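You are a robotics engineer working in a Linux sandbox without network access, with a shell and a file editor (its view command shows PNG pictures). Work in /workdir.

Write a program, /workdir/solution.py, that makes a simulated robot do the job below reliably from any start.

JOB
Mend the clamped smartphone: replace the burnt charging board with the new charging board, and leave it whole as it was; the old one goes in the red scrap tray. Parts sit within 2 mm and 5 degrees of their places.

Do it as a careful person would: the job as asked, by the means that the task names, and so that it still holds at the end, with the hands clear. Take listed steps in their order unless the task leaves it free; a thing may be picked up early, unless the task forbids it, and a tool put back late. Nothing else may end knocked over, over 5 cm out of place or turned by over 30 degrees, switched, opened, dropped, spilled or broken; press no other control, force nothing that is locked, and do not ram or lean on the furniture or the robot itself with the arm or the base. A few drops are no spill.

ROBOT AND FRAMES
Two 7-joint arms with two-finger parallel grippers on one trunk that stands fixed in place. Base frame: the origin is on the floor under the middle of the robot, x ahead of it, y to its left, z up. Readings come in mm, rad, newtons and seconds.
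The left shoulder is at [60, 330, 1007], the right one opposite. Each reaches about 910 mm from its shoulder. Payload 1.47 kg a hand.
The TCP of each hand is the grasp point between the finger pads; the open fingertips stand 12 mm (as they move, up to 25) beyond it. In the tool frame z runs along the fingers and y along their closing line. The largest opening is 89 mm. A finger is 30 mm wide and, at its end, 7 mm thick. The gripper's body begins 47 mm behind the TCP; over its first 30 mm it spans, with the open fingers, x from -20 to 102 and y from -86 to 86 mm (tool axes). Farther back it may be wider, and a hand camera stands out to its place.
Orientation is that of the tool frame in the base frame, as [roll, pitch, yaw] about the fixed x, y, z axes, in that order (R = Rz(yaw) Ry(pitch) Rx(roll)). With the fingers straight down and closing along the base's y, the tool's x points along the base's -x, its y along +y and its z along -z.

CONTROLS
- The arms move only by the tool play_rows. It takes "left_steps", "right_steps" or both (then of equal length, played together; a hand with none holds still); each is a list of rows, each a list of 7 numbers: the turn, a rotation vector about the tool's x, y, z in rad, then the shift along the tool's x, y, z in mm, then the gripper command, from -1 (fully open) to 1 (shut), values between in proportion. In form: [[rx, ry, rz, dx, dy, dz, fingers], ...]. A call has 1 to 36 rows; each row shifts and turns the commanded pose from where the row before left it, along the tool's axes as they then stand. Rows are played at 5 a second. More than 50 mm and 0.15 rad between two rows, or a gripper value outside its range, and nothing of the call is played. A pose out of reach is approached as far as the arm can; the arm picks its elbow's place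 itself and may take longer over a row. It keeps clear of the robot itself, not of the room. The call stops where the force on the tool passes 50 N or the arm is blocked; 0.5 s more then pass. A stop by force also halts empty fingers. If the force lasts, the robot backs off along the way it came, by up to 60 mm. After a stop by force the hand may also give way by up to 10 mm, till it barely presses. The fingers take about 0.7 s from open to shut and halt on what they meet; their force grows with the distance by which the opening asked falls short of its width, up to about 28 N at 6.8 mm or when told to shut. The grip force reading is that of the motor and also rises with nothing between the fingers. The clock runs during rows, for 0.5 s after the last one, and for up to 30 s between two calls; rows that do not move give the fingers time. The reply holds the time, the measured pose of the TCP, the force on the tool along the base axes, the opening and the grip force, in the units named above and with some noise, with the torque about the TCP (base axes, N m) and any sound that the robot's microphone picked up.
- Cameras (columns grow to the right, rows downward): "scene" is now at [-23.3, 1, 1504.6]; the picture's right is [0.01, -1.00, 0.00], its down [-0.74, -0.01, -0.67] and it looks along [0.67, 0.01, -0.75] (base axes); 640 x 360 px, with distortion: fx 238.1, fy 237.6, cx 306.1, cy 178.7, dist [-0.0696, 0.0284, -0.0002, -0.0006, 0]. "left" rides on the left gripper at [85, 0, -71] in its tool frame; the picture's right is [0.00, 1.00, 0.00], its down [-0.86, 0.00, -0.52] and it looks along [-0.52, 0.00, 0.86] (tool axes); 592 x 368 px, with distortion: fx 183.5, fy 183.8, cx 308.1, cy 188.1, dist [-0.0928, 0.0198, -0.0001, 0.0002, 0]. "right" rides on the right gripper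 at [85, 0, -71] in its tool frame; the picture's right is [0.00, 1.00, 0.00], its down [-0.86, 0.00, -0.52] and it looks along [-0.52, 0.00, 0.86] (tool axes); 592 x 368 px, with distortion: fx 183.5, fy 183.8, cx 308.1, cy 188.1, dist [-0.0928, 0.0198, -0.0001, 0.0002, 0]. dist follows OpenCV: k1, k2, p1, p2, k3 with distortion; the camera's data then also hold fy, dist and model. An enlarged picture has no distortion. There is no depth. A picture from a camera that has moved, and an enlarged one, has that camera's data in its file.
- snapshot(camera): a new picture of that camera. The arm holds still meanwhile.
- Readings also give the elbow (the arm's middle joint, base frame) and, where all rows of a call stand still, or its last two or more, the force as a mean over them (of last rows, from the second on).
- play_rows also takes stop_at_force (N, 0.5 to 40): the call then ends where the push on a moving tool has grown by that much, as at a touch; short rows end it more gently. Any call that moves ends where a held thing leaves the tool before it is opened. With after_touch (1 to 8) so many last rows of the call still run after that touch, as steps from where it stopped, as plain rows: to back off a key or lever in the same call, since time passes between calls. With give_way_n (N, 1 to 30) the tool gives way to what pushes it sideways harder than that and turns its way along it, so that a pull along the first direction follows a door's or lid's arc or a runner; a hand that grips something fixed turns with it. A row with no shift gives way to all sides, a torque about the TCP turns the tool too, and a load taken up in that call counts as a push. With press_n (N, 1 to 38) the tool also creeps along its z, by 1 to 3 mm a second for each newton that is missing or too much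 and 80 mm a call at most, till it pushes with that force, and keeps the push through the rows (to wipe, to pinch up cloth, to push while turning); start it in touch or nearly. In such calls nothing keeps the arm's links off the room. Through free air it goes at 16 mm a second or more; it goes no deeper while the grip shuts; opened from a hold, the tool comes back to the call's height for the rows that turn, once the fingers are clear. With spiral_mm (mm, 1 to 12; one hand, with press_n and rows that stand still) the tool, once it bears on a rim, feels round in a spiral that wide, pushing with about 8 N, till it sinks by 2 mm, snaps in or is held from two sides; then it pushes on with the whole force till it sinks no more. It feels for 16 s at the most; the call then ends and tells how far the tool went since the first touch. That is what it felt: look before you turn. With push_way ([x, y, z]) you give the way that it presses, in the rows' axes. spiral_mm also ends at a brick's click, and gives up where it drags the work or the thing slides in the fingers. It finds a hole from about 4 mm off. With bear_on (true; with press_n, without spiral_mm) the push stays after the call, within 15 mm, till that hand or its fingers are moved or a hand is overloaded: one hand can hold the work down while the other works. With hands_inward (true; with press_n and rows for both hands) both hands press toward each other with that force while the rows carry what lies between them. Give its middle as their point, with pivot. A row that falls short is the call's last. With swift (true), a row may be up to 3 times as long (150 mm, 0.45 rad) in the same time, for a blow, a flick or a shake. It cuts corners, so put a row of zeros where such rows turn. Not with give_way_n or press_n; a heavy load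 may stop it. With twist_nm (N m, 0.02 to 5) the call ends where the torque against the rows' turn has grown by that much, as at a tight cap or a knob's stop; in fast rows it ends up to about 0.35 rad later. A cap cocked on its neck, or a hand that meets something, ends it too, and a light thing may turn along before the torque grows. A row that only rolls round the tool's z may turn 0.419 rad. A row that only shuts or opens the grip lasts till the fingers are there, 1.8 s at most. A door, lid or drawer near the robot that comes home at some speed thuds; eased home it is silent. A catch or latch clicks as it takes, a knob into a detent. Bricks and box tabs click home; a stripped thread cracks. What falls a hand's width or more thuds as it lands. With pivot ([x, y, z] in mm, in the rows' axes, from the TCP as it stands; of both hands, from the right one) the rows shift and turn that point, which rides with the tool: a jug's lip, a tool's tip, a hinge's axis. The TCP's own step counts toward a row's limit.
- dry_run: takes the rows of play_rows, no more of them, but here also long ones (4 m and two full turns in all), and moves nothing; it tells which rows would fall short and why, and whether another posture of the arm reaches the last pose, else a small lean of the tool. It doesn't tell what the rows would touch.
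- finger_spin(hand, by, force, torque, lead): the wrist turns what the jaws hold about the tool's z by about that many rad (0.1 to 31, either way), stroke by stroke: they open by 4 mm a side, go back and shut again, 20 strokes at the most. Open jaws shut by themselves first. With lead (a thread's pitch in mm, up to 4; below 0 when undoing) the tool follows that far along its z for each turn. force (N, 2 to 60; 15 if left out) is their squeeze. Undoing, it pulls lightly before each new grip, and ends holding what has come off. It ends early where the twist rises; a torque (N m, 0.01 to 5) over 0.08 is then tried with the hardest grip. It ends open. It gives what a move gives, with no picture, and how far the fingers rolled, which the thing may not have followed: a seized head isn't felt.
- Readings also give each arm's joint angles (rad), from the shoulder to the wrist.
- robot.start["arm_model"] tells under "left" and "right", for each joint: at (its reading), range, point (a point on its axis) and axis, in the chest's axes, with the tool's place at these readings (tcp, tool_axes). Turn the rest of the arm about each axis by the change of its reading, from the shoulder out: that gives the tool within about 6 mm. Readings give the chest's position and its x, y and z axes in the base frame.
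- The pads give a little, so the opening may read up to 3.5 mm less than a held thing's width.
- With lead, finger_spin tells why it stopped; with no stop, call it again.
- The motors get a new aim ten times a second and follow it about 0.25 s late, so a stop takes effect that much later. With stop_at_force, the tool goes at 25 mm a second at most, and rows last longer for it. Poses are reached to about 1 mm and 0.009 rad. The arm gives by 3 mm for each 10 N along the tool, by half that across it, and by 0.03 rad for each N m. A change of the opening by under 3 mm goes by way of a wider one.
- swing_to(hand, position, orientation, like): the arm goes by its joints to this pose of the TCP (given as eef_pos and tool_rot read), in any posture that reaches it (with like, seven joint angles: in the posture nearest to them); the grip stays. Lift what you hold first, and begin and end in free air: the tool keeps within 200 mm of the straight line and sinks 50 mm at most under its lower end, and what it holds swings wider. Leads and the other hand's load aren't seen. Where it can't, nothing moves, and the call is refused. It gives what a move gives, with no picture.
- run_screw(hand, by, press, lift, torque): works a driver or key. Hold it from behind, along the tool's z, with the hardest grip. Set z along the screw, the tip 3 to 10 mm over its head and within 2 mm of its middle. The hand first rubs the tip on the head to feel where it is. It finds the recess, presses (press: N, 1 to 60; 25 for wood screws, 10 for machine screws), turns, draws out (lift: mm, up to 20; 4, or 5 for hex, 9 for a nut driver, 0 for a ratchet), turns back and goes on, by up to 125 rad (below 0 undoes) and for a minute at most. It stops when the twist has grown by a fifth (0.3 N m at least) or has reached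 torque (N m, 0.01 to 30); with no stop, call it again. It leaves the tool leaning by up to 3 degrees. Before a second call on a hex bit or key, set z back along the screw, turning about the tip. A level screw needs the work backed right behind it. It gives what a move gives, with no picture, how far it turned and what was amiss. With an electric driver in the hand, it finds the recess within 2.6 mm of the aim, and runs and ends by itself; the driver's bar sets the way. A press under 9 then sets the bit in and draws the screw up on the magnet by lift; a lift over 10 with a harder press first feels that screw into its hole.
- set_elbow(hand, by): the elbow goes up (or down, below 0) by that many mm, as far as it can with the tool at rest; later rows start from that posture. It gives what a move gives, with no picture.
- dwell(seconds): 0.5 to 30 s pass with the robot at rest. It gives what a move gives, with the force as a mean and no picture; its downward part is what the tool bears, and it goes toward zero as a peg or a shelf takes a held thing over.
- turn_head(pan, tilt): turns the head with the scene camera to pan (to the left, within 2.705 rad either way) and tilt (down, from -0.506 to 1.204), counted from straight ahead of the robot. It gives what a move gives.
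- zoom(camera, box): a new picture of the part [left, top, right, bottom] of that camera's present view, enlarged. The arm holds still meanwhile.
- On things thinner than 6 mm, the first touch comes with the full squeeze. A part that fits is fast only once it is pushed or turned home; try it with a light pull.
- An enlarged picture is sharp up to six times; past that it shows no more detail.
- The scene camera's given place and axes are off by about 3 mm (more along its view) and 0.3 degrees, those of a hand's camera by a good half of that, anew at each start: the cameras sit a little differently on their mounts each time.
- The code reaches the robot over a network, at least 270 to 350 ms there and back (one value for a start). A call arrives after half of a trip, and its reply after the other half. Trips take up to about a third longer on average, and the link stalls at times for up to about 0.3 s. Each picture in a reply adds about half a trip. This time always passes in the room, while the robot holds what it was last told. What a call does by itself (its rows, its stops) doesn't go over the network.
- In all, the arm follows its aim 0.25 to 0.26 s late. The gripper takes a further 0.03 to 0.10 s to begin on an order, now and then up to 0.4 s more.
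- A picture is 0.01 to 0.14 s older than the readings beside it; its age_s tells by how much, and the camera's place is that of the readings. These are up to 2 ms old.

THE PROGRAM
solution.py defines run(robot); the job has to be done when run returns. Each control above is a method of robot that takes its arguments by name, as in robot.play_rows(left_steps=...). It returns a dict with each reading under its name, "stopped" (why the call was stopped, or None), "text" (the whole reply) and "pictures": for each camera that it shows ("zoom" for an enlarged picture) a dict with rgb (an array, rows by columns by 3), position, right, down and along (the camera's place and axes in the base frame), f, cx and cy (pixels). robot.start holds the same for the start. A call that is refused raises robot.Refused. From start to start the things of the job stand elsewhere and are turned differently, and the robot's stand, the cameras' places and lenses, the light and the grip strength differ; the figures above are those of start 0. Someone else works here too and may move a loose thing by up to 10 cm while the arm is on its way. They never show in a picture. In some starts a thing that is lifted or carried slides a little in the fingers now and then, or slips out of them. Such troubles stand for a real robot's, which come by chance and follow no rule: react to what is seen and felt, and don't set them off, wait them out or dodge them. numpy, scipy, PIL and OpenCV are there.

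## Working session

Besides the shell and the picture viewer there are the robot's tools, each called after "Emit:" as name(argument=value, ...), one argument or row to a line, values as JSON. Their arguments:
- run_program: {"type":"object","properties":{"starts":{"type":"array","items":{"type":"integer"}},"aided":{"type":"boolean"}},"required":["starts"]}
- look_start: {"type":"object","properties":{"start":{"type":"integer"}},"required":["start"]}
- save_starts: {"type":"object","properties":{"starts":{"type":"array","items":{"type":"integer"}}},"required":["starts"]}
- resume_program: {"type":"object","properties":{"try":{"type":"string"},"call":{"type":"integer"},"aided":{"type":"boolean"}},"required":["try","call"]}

Start 0 reads:
clock: 0.0
left_eef_pos: [442.9, 133.7, 1011.5]
left_tool_rot: [-3.141, 0.0, 3.141]
left_ft_force: [0.5, -0.5, -0.8]
left_torque: [-0.01, 0.0, 0.0]
left_finger_gap: 89.1
left_grip_force: 0.0
left_joint angles: [0.717, -0.161, -0.229, 2.082, -0.038, 1.216, -2.635]
left_elbow: [69.6, 336.2, 1305.7]
right_eef_pos: [423.3, -187.2, 1024.9]
right_tool_rot: [-3.141, 0.0, -3.141]
right_ft_force: [-0.3, 0.6, 0.3]
right_torque: [-0.03, -0.03, 0.0]
right_finger_gap: 88.9
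right_grip_force: 0.1
right_joint angles: [1.417, -0.497, -0.86, 2.162, -0.38, 1.337, -2.428]
right_elbow: [82.6, -444.0, 1280.1]
chest position: [0.1, 0.2, 1006.9]
chest axes: [[1.0, 0.0, 0.0], [0.0, 1.0, 0.0], [0.0, 0.0, 1.0]]
head pan, tilt: [0.012, 0.841]
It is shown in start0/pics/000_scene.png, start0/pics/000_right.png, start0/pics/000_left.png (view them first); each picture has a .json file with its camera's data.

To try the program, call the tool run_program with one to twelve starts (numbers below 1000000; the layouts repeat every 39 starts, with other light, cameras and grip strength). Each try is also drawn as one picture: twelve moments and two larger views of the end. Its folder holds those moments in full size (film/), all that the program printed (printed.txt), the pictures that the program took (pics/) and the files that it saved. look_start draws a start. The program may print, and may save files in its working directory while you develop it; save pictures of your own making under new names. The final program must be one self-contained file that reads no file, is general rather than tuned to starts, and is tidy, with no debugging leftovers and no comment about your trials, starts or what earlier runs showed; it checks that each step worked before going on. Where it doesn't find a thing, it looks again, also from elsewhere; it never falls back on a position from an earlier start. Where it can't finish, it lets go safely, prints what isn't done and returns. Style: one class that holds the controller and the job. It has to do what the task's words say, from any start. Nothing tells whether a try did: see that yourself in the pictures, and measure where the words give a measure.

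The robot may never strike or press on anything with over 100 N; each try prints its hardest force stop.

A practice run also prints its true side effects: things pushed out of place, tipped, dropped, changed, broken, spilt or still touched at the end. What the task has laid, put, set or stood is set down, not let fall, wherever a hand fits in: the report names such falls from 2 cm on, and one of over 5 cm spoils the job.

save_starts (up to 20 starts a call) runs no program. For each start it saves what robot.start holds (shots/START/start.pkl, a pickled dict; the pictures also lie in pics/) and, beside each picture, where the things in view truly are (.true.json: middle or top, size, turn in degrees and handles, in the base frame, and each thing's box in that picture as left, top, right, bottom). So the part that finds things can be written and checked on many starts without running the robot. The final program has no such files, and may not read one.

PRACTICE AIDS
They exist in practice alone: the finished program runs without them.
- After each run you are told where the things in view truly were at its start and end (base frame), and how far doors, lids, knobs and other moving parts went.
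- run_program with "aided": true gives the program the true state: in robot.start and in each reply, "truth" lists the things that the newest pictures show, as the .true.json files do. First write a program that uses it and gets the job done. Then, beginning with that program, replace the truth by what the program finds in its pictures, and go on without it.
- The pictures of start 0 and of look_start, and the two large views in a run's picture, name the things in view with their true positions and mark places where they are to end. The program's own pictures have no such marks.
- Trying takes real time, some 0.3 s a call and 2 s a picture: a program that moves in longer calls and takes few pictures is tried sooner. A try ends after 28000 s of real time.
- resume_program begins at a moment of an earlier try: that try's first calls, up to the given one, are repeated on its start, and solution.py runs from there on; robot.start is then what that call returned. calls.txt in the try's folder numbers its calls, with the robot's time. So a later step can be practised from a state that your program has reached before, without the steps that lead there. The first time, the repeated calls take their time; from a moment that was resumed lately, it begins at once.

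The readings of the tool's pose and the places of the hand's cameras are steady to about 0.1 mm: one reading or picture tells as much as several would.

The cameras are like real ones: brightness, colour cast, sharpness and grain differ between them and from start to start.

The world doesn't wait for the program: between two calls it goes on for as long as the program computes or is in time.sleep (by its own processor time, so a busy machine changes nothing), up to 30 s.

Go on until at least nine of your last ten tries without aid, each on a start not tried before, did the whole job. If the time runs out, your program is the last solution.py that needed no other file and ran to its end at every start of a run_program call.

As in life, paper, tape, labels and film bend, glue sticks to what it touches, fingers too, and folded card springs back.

```bash
cd /workdir; ls -laR . | head -60; cat start0/pics/*.json; nproc; free -g; python3 --version
```

```text
.:
total 16
drwxr-xr-x  4 agent agent 4096 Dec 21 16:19 .
drwxr-xr-x 22 root  root  4096 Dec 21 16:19 ..
drwxr-xr-x  2 agent agent 4096 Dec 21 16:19 pics
drwxr-xr-x  3 agent agent 4096 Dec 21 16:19 start0

./pics:
total 8
drwxr-xr-x 2 agent agent 4096 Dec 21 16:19 .
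drwxr-xr-x 4 agent agent 4096 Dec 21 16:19 ..

./start0:
total 12
drwxr-xr-x 3 agent agent 4096 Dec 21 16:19 .
drwxr-xr-x 4 agent agent 4096 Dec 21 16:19 ..
drwxr-xr-x 2 agent agent 4096 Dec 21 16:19 pics

./start0/pics:
total 932
drwxr-xr-x 2 agent agent   4096 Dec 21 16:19 .
drwxr-xr-x 3 agent agent   4096 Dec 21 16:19 ..
-rw-r--r-- 1 agent agent    273 Jan  1  1970 000_left.json
-rw-r--r-- 1 agent agent 304630 Jan  1  1970 000_left.png
-rw-r--r-- 1 agent agent    274 Jan  1  1970 000_right.json
-rw-r--r-- 1 agent agent 314000 Jan  1  1970 000_right.png
-rw-r--r-- 1 agent agent    272 Jan  1  1970 000_scene.json
-rw-r--r-- 1 agent agent 308122 Jan  1  1970 000_scene.png
{"position": [357.9, 132.4, 1081.6], "right": [-0.0035, 1.0, -0.0003], "down": [0.8564, 0.0031, 0.5165], "along": [0.5165, 0.0015, -0.8564], "f": 183.5, "cx": 308.1, "cy": 188.1, "fy": 183.8, "dist": [-0.0928, 0.0198, -0.0001, 0.0002, 0], "model": "radial", "age_s": 0.019}{"position": [338.5, -187.7, 1096.5], "right": [-0.0034, 1.0, -0.0004], "down": [0.8562, 0.0032, 0.5166], "along": [0.5166, 0.0014, -0.8562], "f": 183.5, "cx": 308.1, "cy": 188.1, "fy": 183.8, "dist": [-0.0928, 0.0198, -0.0001, 0.0002, 0], "model": "radial", "age_s": 0.027}{"position": [-23.3, 1.0, 1504.6], "right": [0.0125, -0.9999, 0.0], "down": [-0.745, -0.0093, -0.667], "along": [0.6669, 0.0083, -0.7451], "f": 238.1, "cx": 306.1, "cy": 178.7, "fy": 237.6, "dist": [-0.0696, 0.0284, -0.0002, -0.0006, 0], "model": "radial", "age_s": 0.031}2
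               total        used        free      shared  buff/cache   available
Mem:               3           0           3           0           0           3
Swap:              0           0           0
Python 3.13.15
```

View /workdir/start0/pics/000_scene.png

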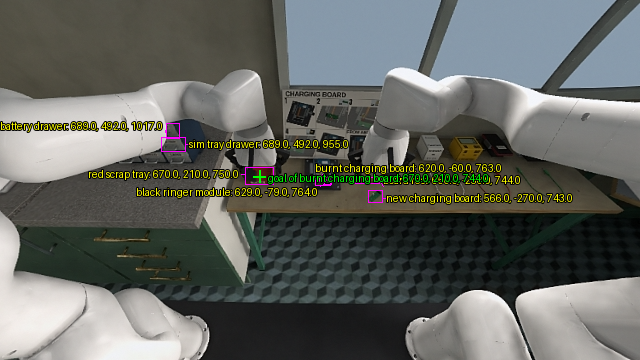

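View /workdir/start0/pics/000_right.png

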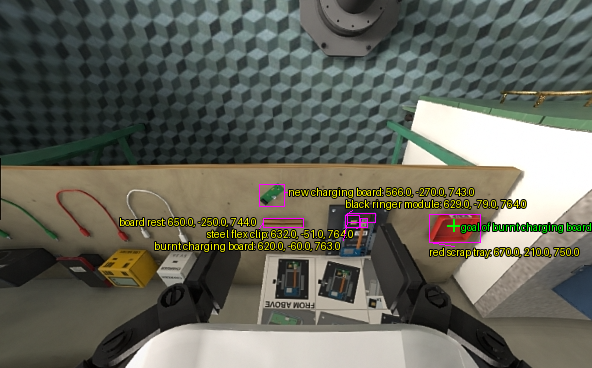

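View /workdir/start0/pics/000_left.png

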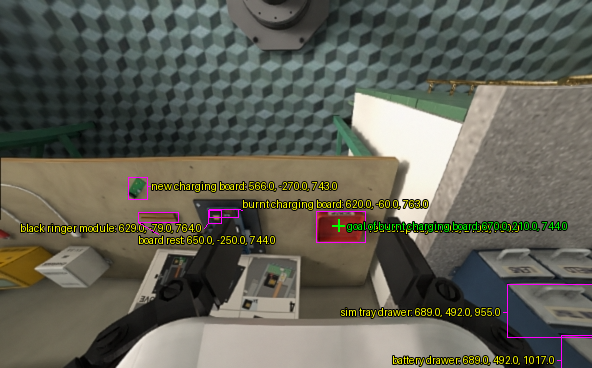

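Emit:
save_starts(
  starts=[0,1,2,3,4,5,6,7,8,9,10,11,12,13,14,15,16,17,18,19],
)

```text
shots/0: start.pkl, pics/000_scene.true.json, pics/000_right.true.json, pics/000_left.true.json
shots/1: start.pkl, pics/000_scene.true.json, pics/000_right.true.json, pics/000_left.true.json
shots/2: start.pkl, pics/000_scene.true.json, pics/000_right.true.json, pics/000_left.true.json
shots/3: start.pkl, pics/000_scene.true.json, pics/000_right.true.json, pics/000_left.true.json
shots/4: start.pkl, pics/000_scene.true.json, pics/000_right.true.json, pics/000_left.true.json
shots/5: start.pkl, pics/000_scene.true.json, pics/000_right.true.json, pics/000_left.true.json
shots/6: start.pkl, pics/000_scene.true.json, pics/000_right.true.json, pics/000_left.true.json
shots/7: start.pkl, pics/000_scene.true.json, pics/000_right.true.json, pics/000_left.true.json
shots/8: start.pkl, pics/000_scene.true.json, pics/000_right.true.json, pics/000_left.true.json
shots/9: start.pkl, pics/000_scene.true.json, pics/000_right.true.json, pics/000_left.true.json
shots/10: start.pkl, pics/000_scene.true.json, pics/000_right.true.json, pics/000_left.true.json
shots/11: start.pkl, pics/000_scene.true.json, pics/000_right.true.json, pics/000_left.true.json
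shots/12: start.pkl, pics/000_scene.true.json, pics/000_right.true.json, pics/000_left.true.json
shots/13: start.pkl, pics/000_scene.true.json, pics/000_right.true.json, pics/000_left.true.json
shots/14: start.pkl, pics/000_scene.true.json, pics/000_right.true.json, pics/000_left.true.json
shots/15: start.pkl, pics/000_scene.true.json, pics/000_right.true.json, pics/000_left.true.json
shots/16: start.pkl, pics/000_scene.true.json, pics/000_right.true.json, pics/000_left.true.json
shots/17: start.pkl, pics/000_scene.true.json, pics/000_right.true.json, pics/000_left.true.json
shots/18: start.pkl, pics/000_scene.true.json, pics/000_right.true.json, pics/000_left.true.json
shots/19: start.pkl, pics/000_scene.true.json, pics/000_right.true.json, pics/000_left.true.json
```

```bash
cd /workdir; ls shots/0 shots/0/pics; cat shots/0/pics/*.true.json; python3 -c "
import pickle
d=pickle.load(open('shots/0/start.pkl','rb'))
for k,v in d.items():
    if k!='pictures': print(k,v)
    else:
        for c,p in v.items(): print(c,{a:b for a,b in p.items() if a!='rgb'})
"
```

```text
shots/0:
pics
start.pkl

shots/0/pics:
000_left.json
000_left.png
000_left.true.json
000_right.json
000_right.png
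000_right.true.json
000_scene.json
000_scene.png
000_scene.true.json
{"time_s": 0.0, "things": [{"name": "new charging board", "centre": [566.0, -270.0, 743.0], "size": [64.0, 24.0, 6.0], "yaw": 131.0, "tilt": 0, "foot_top_z": [740.0, 746.0], "box": [128, 177, 147, 199]}, {"name": "steel flex clip", "centre": [632.0, -51.0, 764.0], "size": [14.0, 24.0, 4.0], "yaw": -90.0, "tilt": 0, "foot_top_z": [761.0, 766.0]}, {"name": "black ringer module", "centre": [629.0, -79.0, 764.0], "size": [27.0, 32.0, 5.0], "yaw": -90.0, "tilt": 0, "foot_top_z": [761.0, 766.0], "box": [208, 210, 221, 223]}, {"name": "burnt charging board", "centre": [620.0, -60.0, 763.0], "size": [64.0, 24.0, 6.0], "yaw": -90.0, "tilt": 0, "foot_top_z": [760.0, 766.0], "box": [209, 209, 238, 217]}, {"name": "scrap", "top": [670.0, 210.0, 744.0], "size": [104.0, 79.0], "yaw": -90.0}, {"name": "red scrap tray", "centre": [670.0, 210.0, 750.0], "size": [110.0, 85.0, 20.0], "yaw": -90.0, "tilt": 0, "foot_top_z": [740.0, 760.0], "box": [316, 211, 365, 242]}, {"name": "board rest", "centre": [650.0, -250.0, 744.0], "size": [100.0, 24.0, 8.0], "yaw": -90.0, "tilt": 0, "foot_top_z": [740.0, 748.0], "box": [138, 212, 178, 222]}, {"name": "battery drawer", "centre": [689.0, 492.0, 1017.0], "handles": [[597.0, 492.0, 1018.0]], "moves": "slides", "axis": [-1.0, 0.0, 0.0], "now": -0.0, "shut_open": [0.0, 115.0], "box": [561, 335, 647, 402]}, {"name": "sim tray drawer", "centre": [689.0, 492.0, 955.0], "handles": [[597.0, 492.0, 956.0]], "moves": "slides", "axis": [-1.0, 0.0, 0.0], "now": 0.0, "shut_open": [0.0, 115.0], "box": [507, 284, 630, 337]}]}{"time_s": 0.0, "things": [{"name": "new charging board", "centre": [566.0, -270.0, 743.0], "size": [64.0, 24.0, 6.0], "yaw": 131.0, "tilt": 0, "foot_top_z": [740.0, 746.0], "box":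 [259, 184, 284, 206]}, {"name": "steel flex clip", "centre": [632.0, -51.0, 764.0], "size": [14.0, 24.0, 4.0], "yaw": -90.0, "tilt": 0, "foot_top_z": [761.0, 766.0], "box": [360, 218, 367, 227]}, {"name": "black ringer module", "centre": [629.0, -79.0, 764.0], "size": [27.0, 32.0, 5.0], "yaw": -90.0, "tilt": 0, "foot_top_z": [761.0, 766.0], "box": [345, 215, 359, 227]}, {"name": "burnt charging board", "centre": [620.0, -60.0, 763.0], "size": [64.0, 24.0, 6.0], "yaw": -90.0, "tilt": 0, "foot_top_z": [760.0, 766.0], "box": [347, 213, 375, 222]}, {"name": "scrap", "top": [670.0, 210.0, 744.0], "size": [104.0, 79.0], "yaw": -90.0}, {"name": "red scrap tray", "centre": [670.0, 210.0, 750.0], "size": [110.0, 85.0, 20.0], "yaw": -90.0, "tilt": 0, "foot_top_z": [740.0, 760.0], "box": [429, 214, 480, 242]}, {"name": "board rest", "centre": [650.0, -250.0, 744.0], "size": [100.0, 24.0, 8.0], "yaw": -90.0, "tilt": 0, "foot_top_z": [740.0, 748.0], "box": [263, 218, 303, 227]}, {"name": "battery drawer", "centre": [689.0, 492.0, 1017.0], "handles": [[597.0, 492.0, 1018.0]], "moves": "slides", "axis": [-1.0, 0.0, 0.0], "now": -0.0, "shut_open": [0.0, 115.0]}, {"name": "sim tray drawer", "centre": [689.0, 492.0, 955.0], "handles": [[597.0, 492.0, 956.0]], "moves": "slides", "axis": [-1.0, 0.0, 0.0], "now": 0.0, "shut_open": [0.0, 115.0]}]}{"time_s": 0.0, "things": [{"name": "new charging board", "centre": [566.0, -270.0, 743.0], "size": [64.0, 24.0, 6.0], "yaw": 131.0, "tilt": 0, "foot_top_z": [740.0, 746.0], "box": [368, 190, 382, 202]}, {"name": "steel flex clip", "centre": [632.0, -51.0, 764.0], "size": [14.0, 24.0, 4.0], "yaw": -90.0, "tilt": 0, "foot_top_z": [761.0, 766.0]}, {"name": "black ringer module", "centre": [629.0, -79.0, 764.0], "size": [27.0, 32.0, 5.0], "yaw": -90.0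, "tilt": 0, "foot_top_z": [761.0, 766.0], "box": [324, 177, 331, 184]}, {"name": "burnt charging board", "centre": [620.0, -60.0, 763.0], "size": [64.0, 24.0, 6.0], "yaw": -90.0, "tilt": 0, "foot_top_z": [760.0, 766.0], "box": [315, 180, 330, 185]}, {"name": "scrap", "top": [670.0, 210.0, 744.0], "size": [104.0, 79.0], "yaw": -90.0}, {"name": "red scrap tray", "centre": [670.0, 210.0, 750.0], "size": [110.0, 85.0, 20.0], "yaw": -90.0, "tilt": 0, "foot_top_z": [740.0, 760.0], "box": [245, 167, 273, 184]}, {"name": "board rest", "centre": [650.0, -250.0, 744.0], "size": [100.0, 24.0, 8.0], "yaw": -90.0, "tilt": 0, "foot_top_z": [740.0, 748.0], "box": [355, 177, 379, 183]}, {"name": "battery drawer", "centre": [689.0, 492.0, 1017.0], "handles": [[597.0, 492.0, 1018.0]], "moves": "slides", "axis": [-1.0, 0.0, 0.0], "now": -0.0, "shut_open": [0.0, 115.0], "box": [166, 123, 179, 138]}, {"name": "sim tray drawer", "centre": [689.0, 492.0, 955.0], "handles": [[597.0, 492.0, 956.0]], "moves": "slides", "axis": [-1.0, 0.0, 0.0], "now": 0.0, "shut_open": [0.0, 115.0], "box": [161, 137, 185, 151]}]}stopped None
text clock: 0.0
left_eef_pos: [442.9, 133.7, 1011.5]
left_tool_rot: [-3.141, 0.0, 3.141]
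left_ft_force: [0.5, -0.5, -0.8]
left_torque: [-0.01, 0.0, 0.0]
left_finger_gap: 89.1
left_grip_force: 0.0
left_joint angles: [0.717, -0.161, -0.229, 2.082, -0.038, 1.216, -2.635]
left_elbow: [69.6, 336.2, 1305.7]
right_eef_pos: [423.3, -187.2, 1024.9]
right_tool_rot: [-3.141, 0.0, -3.141]
right_ft_force: [-0.3, 0.6, 0.3]
right_torque: [-0.03, -0.03, 0.0]
right_finger_gap: 88.9
right_grip_force: 0.1
right_joint angles: [1.417, -0.497, -0.86, 2.162, -0.38, 1.337, -2.428]
right_elbow: [82.6, -444.0, 1280.1]
chest position: [0.1, 0.2, 1006.9]
chest axes: [[1.0, 0.0, 0.0], [0.0, 1.0, 0.0], [0.0, 0.0, 1.0]]
head pan, tilt: [0.012, 0.841]
clock 0.0
left_eef_pos [442.9, 133.7, 1011.5]
left_tool_rot [-3.141, 0.0, 3.141]
left_ft_force [0.5, -0.5, -0.8]
left_torque [-0.01, 0.0, 0.0]
left_finger_gap 89.1
left_grip_force 0.0
left_joint angles [0.717, -0.161, -0.229, 2.082, -0.038, 1.216, -2.635]
left_elbow [69.6, 336.2, 1305.7]
right_eef_pos [423.3, -187.2, 1024.9]
right_tool_rot [-3.141, 0.0, -3.141]
right_ft_force [-0.3, 0.6, 0.3]
right_torque [-0.03, -0.03, 0.0]
right_finger_gap 88.9
right_grip_force 0.1
right_joint angles [1.417, -0.497, -0.86, 2.162, -0.38, 1.337, -2.428]
right_elbow [82.6, -444.0, 1280.1]
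chest position [0.1, 0.2, 1006.9]
chest axes [[1.0, 0.0, 0.0], [0.0, 1.0, 0.0], [0.0, 0.0, 1.0]]
head pan, tilt [0.012, 0.841]
scene {'position': array([-2.3300e+01,  1.0000e+00,  1.5046e+03]), 'right': array([ 0.0125, -0.9999,  0.    ]), 'down': array([-0.745 , -0.0093, -0.667 ]), 'along': array([ 0.6669,  0.0083, -0.7451]), 'f': 238.1, 'cx': 306.1, 'cy': 178.7, 'fy': 237.6, 'dist': array([-0.0696,  0.0284, -0.0002, -0.0006,  0.    ]), 'model': 'radial', 'age_s': 0.031}
right {'position': array([ 338.5, -187.7, 1096.5]), 'right': array([-3.4e-03,  1.0e+00, -4.0e-04]), 'down': array([0.8562, 0.0032, 0.5166]), 'along': array([ 0.5166,  0.0014, -0.8562]), 'f': 183.5, 'cx': 308.1, 'cy': 188.1, 'fy': 183.8, 'dist': array([-0.0928,  0.0198, -0.0001,  0.0002,  0.    ]), 'model': 'radial', 'age_s': 0.027}
left {'position': array([ 357.9,  132.4, 1081.6]), 'right': array([-3.5e-03,  1.0e+00, -3.0e-04]), 'down': array([0.8564, 0.0031, 0.5165]), 'along': array([ 0.5165,  0.0015, -0.8564]), 'f': 183.5, 'cx': 308.1, 'cy': 188.1, 'fy': 183.8, 'dist': array([-0.0928,  0.0198, -0.0001,  0.0002,  0.    ]), 'model': 'radial', 'age_s': 0.019}
arm_model {'left': {'at': [0.7175, -0.16057, -0.22829, 2.08148, -0.03857, 1.21684, -2.63597], 'range': [[-3.05433, 3.05433], [-2.02458, 2.05949], [-3.05433, 3.05433], [-0.05236, 3.15905], [-3.05433, 3.05433], [-1.65806, 3.10669], [-3.05433, 3.05433]], 'point': [[60.0, 330.0, 0.0], [60.0, 330.0, 0.0], [24.7, 360.8, 289.2], [70.5, 336.6, 297.4], [376.6, 170.6, 251.4], [376.6, 170.6, 251.4], [443.0, 133.8, 154.3]], 'axis': [[0.0, 0.0, -1.0], [0.6576, 0.7534, 0.0], [0.1205, -0.1051, -0.9871], [0.4722, 0.8807, -0.0362], [-0.8207, 0.4543, 0.3466], [0.4843, 0.8749, -0.0001], [0.0001, 0.0, 1.0]], 'slides': [False, False, False, False, False, False, False], 'tcp':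 [443.0, 133.8, 4.5], 'tool_axes': [[-1.0, -0.0001, 0.0001], [-0.0001, 1.0, -0.0001], [-0.0001, 0.0, -1.0]]}, 'right': {'at': [1.41791, -0.49724, -0.85992, 2.16176, -0.38083, 1.33727, -2.42723], 'range': [[-3.05433, 3.05433], [-2.02458, 2.05949], [-3.05433, 3.05433], [-0.05236, 3.15905], [-3.05433, 3.05433], [-1.65806, 3.10669], [-3.05433, 3.05433]], 'point': [[60.0, -330.0, 0.0], [60.0, -330.0, 0.0], [38.7, -468.1, 257.5], [82.6, -444.4, 273.9], [365.8, -236.9, 264.6], [365.8, -236.9, 264.6], [423.2, -187.2, 167.6]], 'axis': [[0.0, 0.0, 1.0], [-0.9883, 0.1523, 0.0], [-0.0726, -0.4714, 0.8789], [-0.5434, 0.7577, 0.3614], [0.7349, 0.6374, -0.2313], [-0.6553, 0.7554, -0.0002], [0.0002, -0.0001, -1.0]], 'slides': [False, False, False, False, False, False, False], 'tcp': [423.3, -187.2, 17.8], 'tool_axes': [[-1.0, -0.0001, -0.0002], [-0.0001, 1.0, -0.0001], [0.0002, -0.0001, -1.0]]}}
```

```bash
cd /workdir; python3 -c "
import json,pickle
for s in range(20):
    d=pickle.load(open(f'shots/{s}/start.pkl','rb'))
    T={}
    for c in ['scene','left','right']:
        for t in json.load(open(f'shots/{s}/pics/000_{c}.true.json'))['things']:
            T[t['name']]=t
    print('START',s,d['left_eef_pos'],d['right_eef_pos'],d['head pan, tilt'],d['chest position'])
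    for n,t in T.items():
        print('   ',n,t.get('centre',t.get('top')),t.get('size'),t.get('yaw'),t.get('foot_top_z'))
"
python3 -c "
from PIL import Image
W=Image.new('RGB',(640*3,360*4))
for s in range(12):
    W.paste(Image.open(f'/workdir/shots/{s}/pics/000_scene.png'),(640*(s%3),360*(s//3)))
W.save('/workdir/m.png')
"
```

```text
START 0 [442.9, 133.7, 1011.5] [423.3, -187.2, 1024.9] [0.012, 0.841] [0.1, 0.2, 1006.9]
    new charging board [566.0, -270.0, 743.0] [64.0, 24.0, 6.0] 131.0 [740.0, 746.0]
    steel flex clip [632.0, -51.0, 764.0] [14.0, 24.0, 4.0] -90.0 [761.0, 766.0]
    black ringer module [629.0, -79.0, 764.0] [27.0, 32.0, 5.0] -90.0 [761.0, 766.0]
    burnt charging board [620.0, -60.0, 763.0] [64.0, 24.0, 6.0] -90.0 [760.0, 766.0]
    scrap [670.0, 210.0, 744.0] [104.0, 79.0] -90.0 None
    red scrap tray [670.0, 210.0, 750.0] [110.0, 85.0, 20.0] -90.0 [740.0, 760.0]
    board rest [650.0, -250.0, 744.0] [100.0, 24.0, 8.0] -90.0 [740.0, 748.0]
    battery drawer [689.0, 492.0, 1017.0] None None None
    sim tray drawer [689.0, 492.0, 955.0] None None None
START 1 [370.4, 126.5, 1080.3] [411.6, -211.4, 1061.6] [0.026, 0.834] [-0.1, 0.2, 1006.9]
    new charging board [586.0, -126.0, 743.0] [64.0, 24.0, 6.0] 72.0 [740.0, 746.0]
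    steel flex clip [632.0, -1.0, 764.0] [14.0, 24.0, 4.0] -90.0 [761.0, 766.0]
    black ringer module [629.0, -29.0, 764.0] [27.0, 32.0, 5.0] -90.0 [761.0, 766.0]
    burnt charging board [620.0, -10.0, 763.0] [64.0, 24.0, 6.0] -90.0 [760.0, 766.0]
    scrap [670.0, 260.0, 744.0] [104.0, 79.0] -90.0 None
    board rest [650.0, -200.0, 744.0] [100.0, 24.0, 8.0] -90.0 [740.0, 748.0]
START 2 [438.9, 146.4, 1002.2] [399.1, -234.4, 1069.4] [0.169, 0.873] [-0.0, -0.0, 1007.1]
    new charging board [573.0, -134.0, 748.0] [64.0, 24.0, 6.0] 179.0 [740.0, 756.0]
    steel flex clip [632.0, -51.0, 764.0] [14.0, 24.0, 4.0] -90.0 [761.0, 766.0]
    black ringer module [629.0, -79.0, 764.0] [27.0, 32.0, 5.0] -90.0 [761.0, 766.0]
    burnt charging board [620.0, -60.0, 763.0] [64.0, 24.0, 6.0] -90.0 [760.0, 766.0]
    scrap [670.0, 210.0, 744.0] [104.0, 79.0] -90.0 None
    red scrap tray [670.0, 210.0, 750.0] [110.0, 85.0, 20.0] -90.0 [740.0, 760.0]
    board rest [650.0, -250.0, 744.0] [100.0, 24.0, 8.0] -90.0 [740.0, 748.0]
    battery drawer [689.0, 492.0, 1017.0] None None None
    sim tray drawer [689.0, 492.0, 955.0] None None None
    lens drawer [689.0, 492.0, 893.0] None None None
START 3 [430.6, 169.7, 1052.6] [438.0, -263.0, 1000.0] [-0.063, 0.817] [0.1, -0.1, 1006.9]
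    new charging board [577.0, -111.0, 743.0] [64.0, 24.0, 6.0] 59.0 [740.0, 746.0]
    steel flex clip [682.0, -101.0, 764.0] [14.0, 24.0, 4.0] -90.0 [761.0, 766.0]
    black ringer module [679.0, -129.0, 764.0] [27.0, 32.0, 5.0] -90.0 [761.0, 766.0]
    burnt charging board [670.0, -110.0, 763.0] [64.0, 24.0, 6.0] -90.0 [760.0, 766.0]
    scrap [720.0, 160.0, 744.0] [104.0, 79.0] -90.0 None
    board rest [700.0, -300.0, 744.0] [100.0, 24.0, 8.0] -90.0 [740.0, 748.0]
    battery drawer [739.0, 442.0, 1017.0] None None None
    red scrap tray [720.0, 160.0, 750.0] [110.0, 85.0, 20.0] -90.0 [740.0, 760.0]
    sim tray drawer [739.0, 442.0, 955.0] None None None
    lens drawer [739.0, 442.0, 893.0] None None None
START 4 [421.5, 190.9, 1076.8] [475.4, -127.4, 1029.6] [0.091, 0.794] [0.1, -0.1, 1007.1]
    new charging board [655.0, -159.0, 750.0] [64.0, 24.0, 6.0] 7.0 [740.0, 761.0]
    steel flex clip [682.0, 49.0, 764.0] [14.0, 24.0, 4.0] -90.0 [761.0, 766.0]
    black ringer module [679.0, 21.0, 764.0] [27.0, 32.0, 5.0] -90.0 [761.0, 766.0]
    burnt charging board [670.0, 40.0, 763.0] [64.0, 24.0, 6.0] -90.0 [760.0, 766.0]
    scrap [720.0, 310.0, 744.0] [104.0, 79.0] -90.0 None
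    board rest [698.0, -124.0, 744.0] [100.0, 24.0, 8.0] -127.0 [740.0, 748.0]
START 5 [440.8, 140.2, 1029.6] [416.2, -202.6, 1062.4] [-0.045, 0.822] [0.2, -0.0, 1007.0]
    new charging board [565.0, -206.0, 743.0] [64.0, 24.0, 6.0] 81.0 [740.0, 746.0]
    steel flex clip [632.0, -51.0, 764.0] [14.0, 24.0, 4.0] -90.0 [761.0, 766.0]
    black ringer module [629.0, -79.0, 764.0] [27.0, 32.0, 5.0] -90.0 [761.0, 766.0]
    burnt charging board [620.0, -60.0, 763.0] [64.0, 24.0, 6.0] -90.0 [760.0, 766.0]
    scrap [670.0, 210.0, 744.0] [104.0, 79.0] -90.0 None
    red scrap tray [670.0, 210.0, 750.0] [110.0, 85.0, 20.0] -90.0 [740.0, 760.0]
    board rest [650.0, -250.0, 744.0] [100.0, 24.0, 8.0] -90.0 [740.0, 748.0]
    battery drawer [689.0, 492.0, 1017.0] None None None
    sim tray drawer [689.0, 492.0, 955.0] None None None
START 6 [491.4, 208.6, 986.8] [437.6, -150.7, 1020.4] [0.07, 0.817] [0.1, -0.1, 1006.9]
    new charging board [643.0, -106.0, 748.0] [64.0, 24.0, 6.0] -129.0 [740.0, 756.0]
    steel flex clip [632.0, -1.0, 764.0] [14.0, 24.0, 4.0] -90.0 [761.0, 766.0]
    black ringer module [629.0, -29.0, 764.0] [27.0, 32.0, 5.0] -90.0 [761.0, 766.0]
    burnt charging board [620.0, -10.0, 763.0] [64.0, 24.0, 6.0] -90.0 [760.0, 766.0]
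    scrap [670.0, 260.0, 744.0] [104.0, 79.0] -90.0 None
    red scrap tray [670.0, 260.0, 750.0] [110.0, 85.0, 20.0] -90.0 [740.0, 760.0]
    board rest [650.0, -200.0, 744.0] [100.0, 24.0, 8.0] -90.0 [740.0, 748.0]
    battery drawer [689.0, 542.0, 1017.0] None None None
    sim tray drawer [689.0, 542.0, 955.0] None None None
    lens drawer [689.0, 542.0, 893.0] None None None
    phone leaflet [853.0, 56.0, 882.0] [420.0, 155.0, 283.0] -87.0 [740.0, 1023.0]
START 7 [438.9, 147.1, 993.6] [597.9, -255.0, 1000.2] [0.126, 0.901] [-0.1, 0.1, 1007.0]
    new charging board [572.0, -216.0, 743.0] [64.0, 24.0, 6.0] -170.0 [740.0, 746.0]
    steel flex clip [632.0, -51.0, 764.0] [14.0, 24.0, 4.0] -90.0 [761.0, 766.0]
    black ringer module [629.0, -79.0, 764.0] [27.0, 32.0, 5.0] -90.0 [761.0, 766.0]
    burnt charging board [620.0, -60.0, 763.0] [64.0, 24.0, 6.0] -90.0 [760.0, 766.0]
    scrap [670.0, 210.0, 744.0] [104.0, 79.0] -90.0 None
    board rest [650.0, -250.0, 744.0] [100.0, 24.0, 8.0] -90.0 [740.0, 748.0]
    red scrap tray [670.0, 210.0, 750.0] [110.0, 85.0, 20.0] -90.0 [740.0, 760.0]
    phone leaflet [863.0, -74.0, 882.0] [420.0, 155.0, 283.0] -91.0 [740.0, 1023.0]
    white wide plug [713.0, -540.0, 744.0] [16.0, 9.0, 46.0] -90.0 [740.0, 749.0]
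    battery drawer [689.0, 492.0, 1017.0] None None None
    white lead [610.0, -596.0, 742.0] None None None
    sim tray drawer [689.0, 492.0, 955.0] None None None
    lens drawer [689.0, 492.0, 893.0] None None None
START 8 [377.9, 102.5, 1071.1] [402.3, -228.9, 1070.6] [-0.059, 0.82] [0.0, -0.1, 1006.8]
    new charging board [740.0, -225.0, 743.0] [64.0, 24.0, 6.0] -123.0 [740.0, 746.0]
    steel flex clip [632.0, -51.0, 764.0] [14.0, 24.0, 4.0] -90.0 [761.0, 766.0]
    black ringer module [629.0, -79.0, 764.0] [27.0, 32.0, 5.0] -90.0 [761.0, 766.0]
    burnt charging board [620.0, -60.0, 763.0] [64.0, 24.0, 6.0] -90.0 [760.0, 766.0]
    scrap [670.0, 210.0, 744.0] [104.0, 79.0] -90.0 None
    board rest [650.0, -250.0, 744.0] [100.0, 24.0, 8.0] -90.0 [740.0, 748.0]
START 9 [428.1, 176.3, 1062.0] [419.3, -196.0, 1035.7] [0.086, 0.826] [-0.0, -0.0, 1007.1]
    new charging board [596.0, 29.0, 743.0] [64.0, 24.0, 6.0] -123.0 [740.0, 746.0]
    steel flex clip [682.0, -1.0, 764.0] [14.0, 24.0, 4.0] -90.0 [761.0, 766.0]
    black ringer module [679.0, -29.0, 764.0] [27.0, 32.0, 5.0] -90.0 [761.0, 766.0]
    burnt charging board [670.0, -10.0, 763.0] [64.0, 24.0, 6.0] -90.0 [760.0, 766.0]
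    scrap [720.0, 260.0, 744.0] [104.0, 79.0] -90.0 None
    board rest [700.0, -200.0, 744.0] [100.0, 24.0, 8.0] -90.0 [740.0, 748.0]
    red scrap tray [720.0, 260.0, 750.0] [110.0, 85.0, 20.0] -90.0 [740.0, 760.0]
START 10 [417.6, 199.2, 1031.1] [443.3, -210.2, 1001.4] [-0.028, 0.826] [0.0, -0.0, 1006.9]
    new charging board [570.0, -155.0, 743.0] [64.0, 24.0, 6.0] 100.0 [740.0, 746.0]
    steel flex clip [632.0, -51.0, 764.0] [14.0, 24.0, 4.0] -90.0 [761.0, 766.0]
    black ringer module [629.0, -79.0, 764.0] [27.0, 32.0, 5.0] -90.0 [761.0, 766.0]
    burnt charging board [620.0, -60.0, 763.0] [64.0, 24.0, 6.0] -90.0 [760.0, 766.0]
    scrap [670.0, 210.0, 744.0] [104.0, 79.0] -90.0 None
    board rest [650.0, -250.0, 744.0] [100.0, 24.0, 8.0] -90.0 [740.0, 748.0]
    red scrap tray [670.0, 210.0, 750.0] [110.0, 85.0, 20.0] -90.0 [740.0, 760.0]
    battery drawer [689.0, 492.0, 1017.0] None None None
    sim tray drawer [689.0, 492.0, 955.0] None None None
    lens drawer [689.0, 492.0, 893.0] None None None
START 11 [445.1, 126.8, 991.8] [420.8, -193.2, 1077.4] [0.056, 0.775] [-0.0, 0.1, 1007.0]
    new charging board [706.0, -36.0, 752.0] [64.0, 24.0, 6.0] -152.0 [740.0, 764.0]
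    steel flex clip [682.0, -101.0, 764.0] [14.0, 24.0, 4.0] -90.0 [761.0, 766.0]
    black ringer module [679.0, -129.0, 764.0] [27.0, 32.0, 5.0] -90.0 [761.0, 766.0]
    burnt charging board [670.0, -110.0, 763.0] [64.0, 24.0, 6.0] -90.0 [760.0, 766.0]
    scrap [720.0, 160.0, 744.0] [104.0, 79.0] -90.0 None
    red scrap tray [720.0, 160.0, 750.0] [110.0, 85.0, 20.0] -90.0 [740.0, 760.0]
    battery drawer [739.0, 442.0, 1017.0] None None None
    sim tray drawer [739.0, 442.0, 955.0] None None None
    lens drawer [739.0, 442.0, 893.0] None None None
    board rest [700.0, -300.0, 744.0] [100.0, 24.0, 8.0] -90.0 [740.0, 748.0]
START 12 [429.9, 171.4, 1013.1] [480.8, -260.1, 998.9] [0.079, 0.878] [0.0, 0.1, 1006.8]
    new charging board [563.0, -212.0, 743.0] [64.0, 24.0, 6.0] 34.0 [740.0, 746.0]
    steel flex clip [632.0, -51.0, 764.0] [14.0, 24.0, 4.0] -90.0 [761.0, 766.0]
    black ringer module [629.0, -79.0, 764.0] [27.0, 32.0, 5.0] -90.0 [761.0, 766.0]
    burnt charging board [620.0, -60.0, 763.0] [64.0, 24.0, 6.0] -90.0 [760.0, 766.0]
    scrap [670.0, 210.0, 744.0] [104.0, 79.0] -90.0 None
    board rest [650.0, -250.0, 744.0] [100.0, 24.0, 8.0] -90.0 [740.0, 748.0]
    red scrap tray [670.0, 210.0, 750.0] [110.0, 85.0, 20.0] -90.0 [740.0, 760.0]
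    battery drawer [689.0, 492.0, 1017.0] None None None
    sim tray drawer [689.0, 492.0, 955.0] None None None
    lens drawer [689.0, 492.0, 893.0] None None None
    white lead [610.0, -596.0, 742.0] None None None
    white wide plug [713.0, -540.0, 744.0] [16.0, 9.0, 46.0] -90.0 [740.0, 749.0]
START 13 [447.3, 118.3, 1042.1] [413.7, -207.4, 1052.1] [0.051, 0.822] [-0.1, 0.2, 1007.3]
    new charging board [606.0, -175.0, 743.0] [64.0, 24.0, 6.0] -92.0 [740.0, 746.0]
    steel flex clip [682.0, -101.0, 764.0] [14.0, 24.0, 4.0] -90.0 [761.0, 766.0]
    black ringer module [679.0, -129.0, 764.0] [27.0, 32.0, 5.0] -90.0 [761.0, 766.0]
    burnt charging board [670.0, -110.0, 763.0] [64.0, 24.0, 6.0] -90.0 [760.0, 766.0]
    scrap [720.0, 160.0, 744.0] [104.0, 79.0] -90.0 None
    red scrap tray [720.0, 160.0, 750.0] [110.0, 85.0, 20.0] -90.0 [740.0, 760.0]
    board rest [700.0, -300.0, 744.0] [100.0, 24.0, 8.0] -90.0 [740.0, 748.0]
    battery drawer [739.0, 442.0, 1017.0] None None None
    sim tray drawer [739.0, 442.0, 955.0] None None None
START 14 [439.2, 145.4, 1007.3] [428.7, -318.3, 1032.8] [0.033, 0.824] [0.0, -0.1, 1007.0]
    new charging board [721.0, -278.0, 743.0] [64.0, 24.0, 6.0] 70.0 [740.0, 746.0]
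    steel flex clip [632.0, -101.0, 764.0] [14.0, 24.0, 4.0] -90.0 [761.0, 766.0]
    black ringer module [629.0, -129.0, 764.0] [27.0, 32.0, 5.0] -90.0 [761.0, 766.0]
    burnt charging board [620.0, -110.0, 763.0] [64.0, 24.0, 6.0] -90.0 [760.0, 766.0]
    scrap [670.0, 160.0, 744.0] [104.0, 79.0] -90.0 None
    red scrap tray [670.0, 160.0, 750.0] [110.0, 85.0, 20.0] -90.0 [740.0, 760.0]
    board rest [650.0, -300.0, 744.0] [100.0, 24.0, 8.0] -90.0 [740.0, 748.0]
    battery drawer [689.0, 442.0, 1017.0] None None None
    sim tray drawer [689.0, 442.0, 955.0] None None None
    lens drawer [689.0, 442.0, 893.0] None None None
START 15 [384.7, 73.9, 1059.1] [436.7, -307.2, 1003.3] [0.065, 0.822] [0.1, 0.0, 1007.2]
    new charging board [700.0, -68.0, 748.0] [64.0, 24.0, 6.0] 38.0 [740.0, 756.0]
    steel flex clip [682.0, -151.0, 764.0] [14.0, 24.0, 4.0] -90.0 [761.0, 766.0]
    black ringer module [679.0, -179.0, 764.0] [27.0, 32.0, 5.0] -90.0 [761.0, 766.0]
    burnt charging board [670.0, -160.0, 763.0] [64.0, 24.0, 6.0] -90.0 [760.0, 766.0]
    scrap [720.0, 110.0, 744.0] [104.0, 79.0] -90.0 None
    board rest [700.0, -350.0, 744.0] [100.0, 24.0, 8.0] -90.0 [740.0, 748.0]
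START 16 [484.4, 225.1, 995.8] [435.3, -156.8, 1027.7] [0.194, 0.902] [0.0, 0.1, 1007.1]
    new charging board [543.0, -113.0, 743.0] [64.0, 24.0, 6.0] 82.0 [740.0, 746.0]
    steel flex clip [632.0, -51.0, 764.0] [14.0, 24.0, 4.0] -90.0 [761.0, 766.0]
    black ringer module [629.0, -79.0, 764.0] [27.0, 32.0, 5.0] -90.0 [761.0, 766.0]
    burnt charging board [620.0, -60.0, 763.0] [64.0, 24.0, 6.0] -90.0 [760.0, 766.0]
    scrap [670.0, 210.0, 744.0] [104.0, 79.0] -90.0 None
    red scrap tray [670.0, 210.0, 750.0] [110.0, 85.0, 20.0] -90.0 [740.0, 760.0]
    battery drawer [689.0, 492.0, 1017.0] None None None
    sim tray drawer [689.0, 492.0, 955.0] None None None
    lens drawer [689.0, 492.0, 893.0] None None None
    board rest [650.0, -250.0, 744.0] [100.0, 24.0, 8.0] -90.0 [740.0, 748.0]
    sub board drawer [689.0, 592.0, 1017.0] None None None
    motor drawer [689.0, 592.0, 955.0] None None None
    shield drawer [689.0, 592.0, 893.0] None None None
START 17 [502.4, 189.5, 987.5] [416.7, -201.1, 1068.2] [0.201, 0.728] [0.1, -0.0, 1006.9]
    new charging board [733.0, -337.0, 743.0] [64.0, 24.0, 6.0] 151.0 [740.0, 746.0]
    steel flex clip [632.0, -51.0, 764.0] [14.0, 24.0, 4.0] -90.0 [761.0, 766.0]
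    black ringer module [629.0, -79.0, 764.0] [27.0, 32.0, 5.0] -90.0 [761.0, 766.0]
    burnt charging board [620.0, -60.0, 763.0] [64.0, 24.0, 6.0] -90.0 [760.0, 766.0]
    scrap [670.0, 210.0, 744.0] [104.0, 79.0] -90.0 None
    red scrap tray [670.0, 210.0, 750.0] [110.0, 85.0, 20.0] -90.0 [740.0, 760.0]
    battery drawer [689.0, 492.0, 1017.0] None None None
    sim tray drawer [689.0, 492.0, 955.0] None None None
    lens drawer [689.0, 492.0, 893.0] None None None
    board rest [650.0, -250.0, 744.0] [100.0, 24.0, 8.0] -90.0 [740.0, 748.0]
    motor drawer [689.0, 592.0, 955.0] None None None
START 18 [404.4, 225.0, 1082.3] [431.3, -167.9, 1059.0] [0.103, 0.803] [-0.2, -0.0, 1007.1]
    new charging board [635.0, 122.0, 743.0] [64.0, 24.0, 6.0] 78.0 [740.0, 746.0]
    steel flex clip [682.0, -1.0, 764.0] [14.0, 24.0, 4.0] -90.0 [761.0, 766.0]
    black ringer module [679.0, -29.0, 764.0] [27.0, 32.0, 5.0] -90.0 [761.0, 766.0]
    burnt charging board [670.0, -10.0, 763.0] [64.0, 24.0, 6.0] -90.0 [760.0, 766.0]
    scrap [720.0, 260.0, 744.0] [104.0, 79.0] -90.0 None
    board rest [700.0, -200.0, 744.0] [100.0, 24.0, 8.0] -90.0 [740.0, 748.0]
START 19 [438.4, 148.7, 1039.6] [388.7, -250.9, 1080.1] [0.134, 0.677] [0.0, -0.0, 1006.9]
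    new charging board [681.0, -266.0, 749.0] [64.0, 24.0, 6.0] -173.0 [740.0, 758.0]
    steel flex clip [632.0, -101.0, 764.0] [14.0, 24.0, 4.0] -90.0 [761.0, 766.0]
    black ringer module [629.0, -129.0, 764.0] [27.0, 32.0, 5.0] -90.0 [761.0, 766.0]
    burnt charging board [620.0, -110.0, 763.0] [64.0, 24.0, 6.0] -90.0 [760.0, 766.0]
    scrap [670.0, 160.0, 744.0] [104.0, 79.0] -90.0 None
    red scrap tray [670.0, 160.0, 750.0] [110.0, 85.0, 20.0] -90.0 [740.0, 760.0]
    battery drawer [689.0, 442.0, 1017.0] None None None
    sim tray drawer [689.0, 442.0, 955.0] None None None
    lens drawer [689.0, 442.0, 893.0] None None None
    board rest [664.0, -316.0, 744.0] [100.0, 24.0, 8.0] -81.0 [740.0, 748.0]
```

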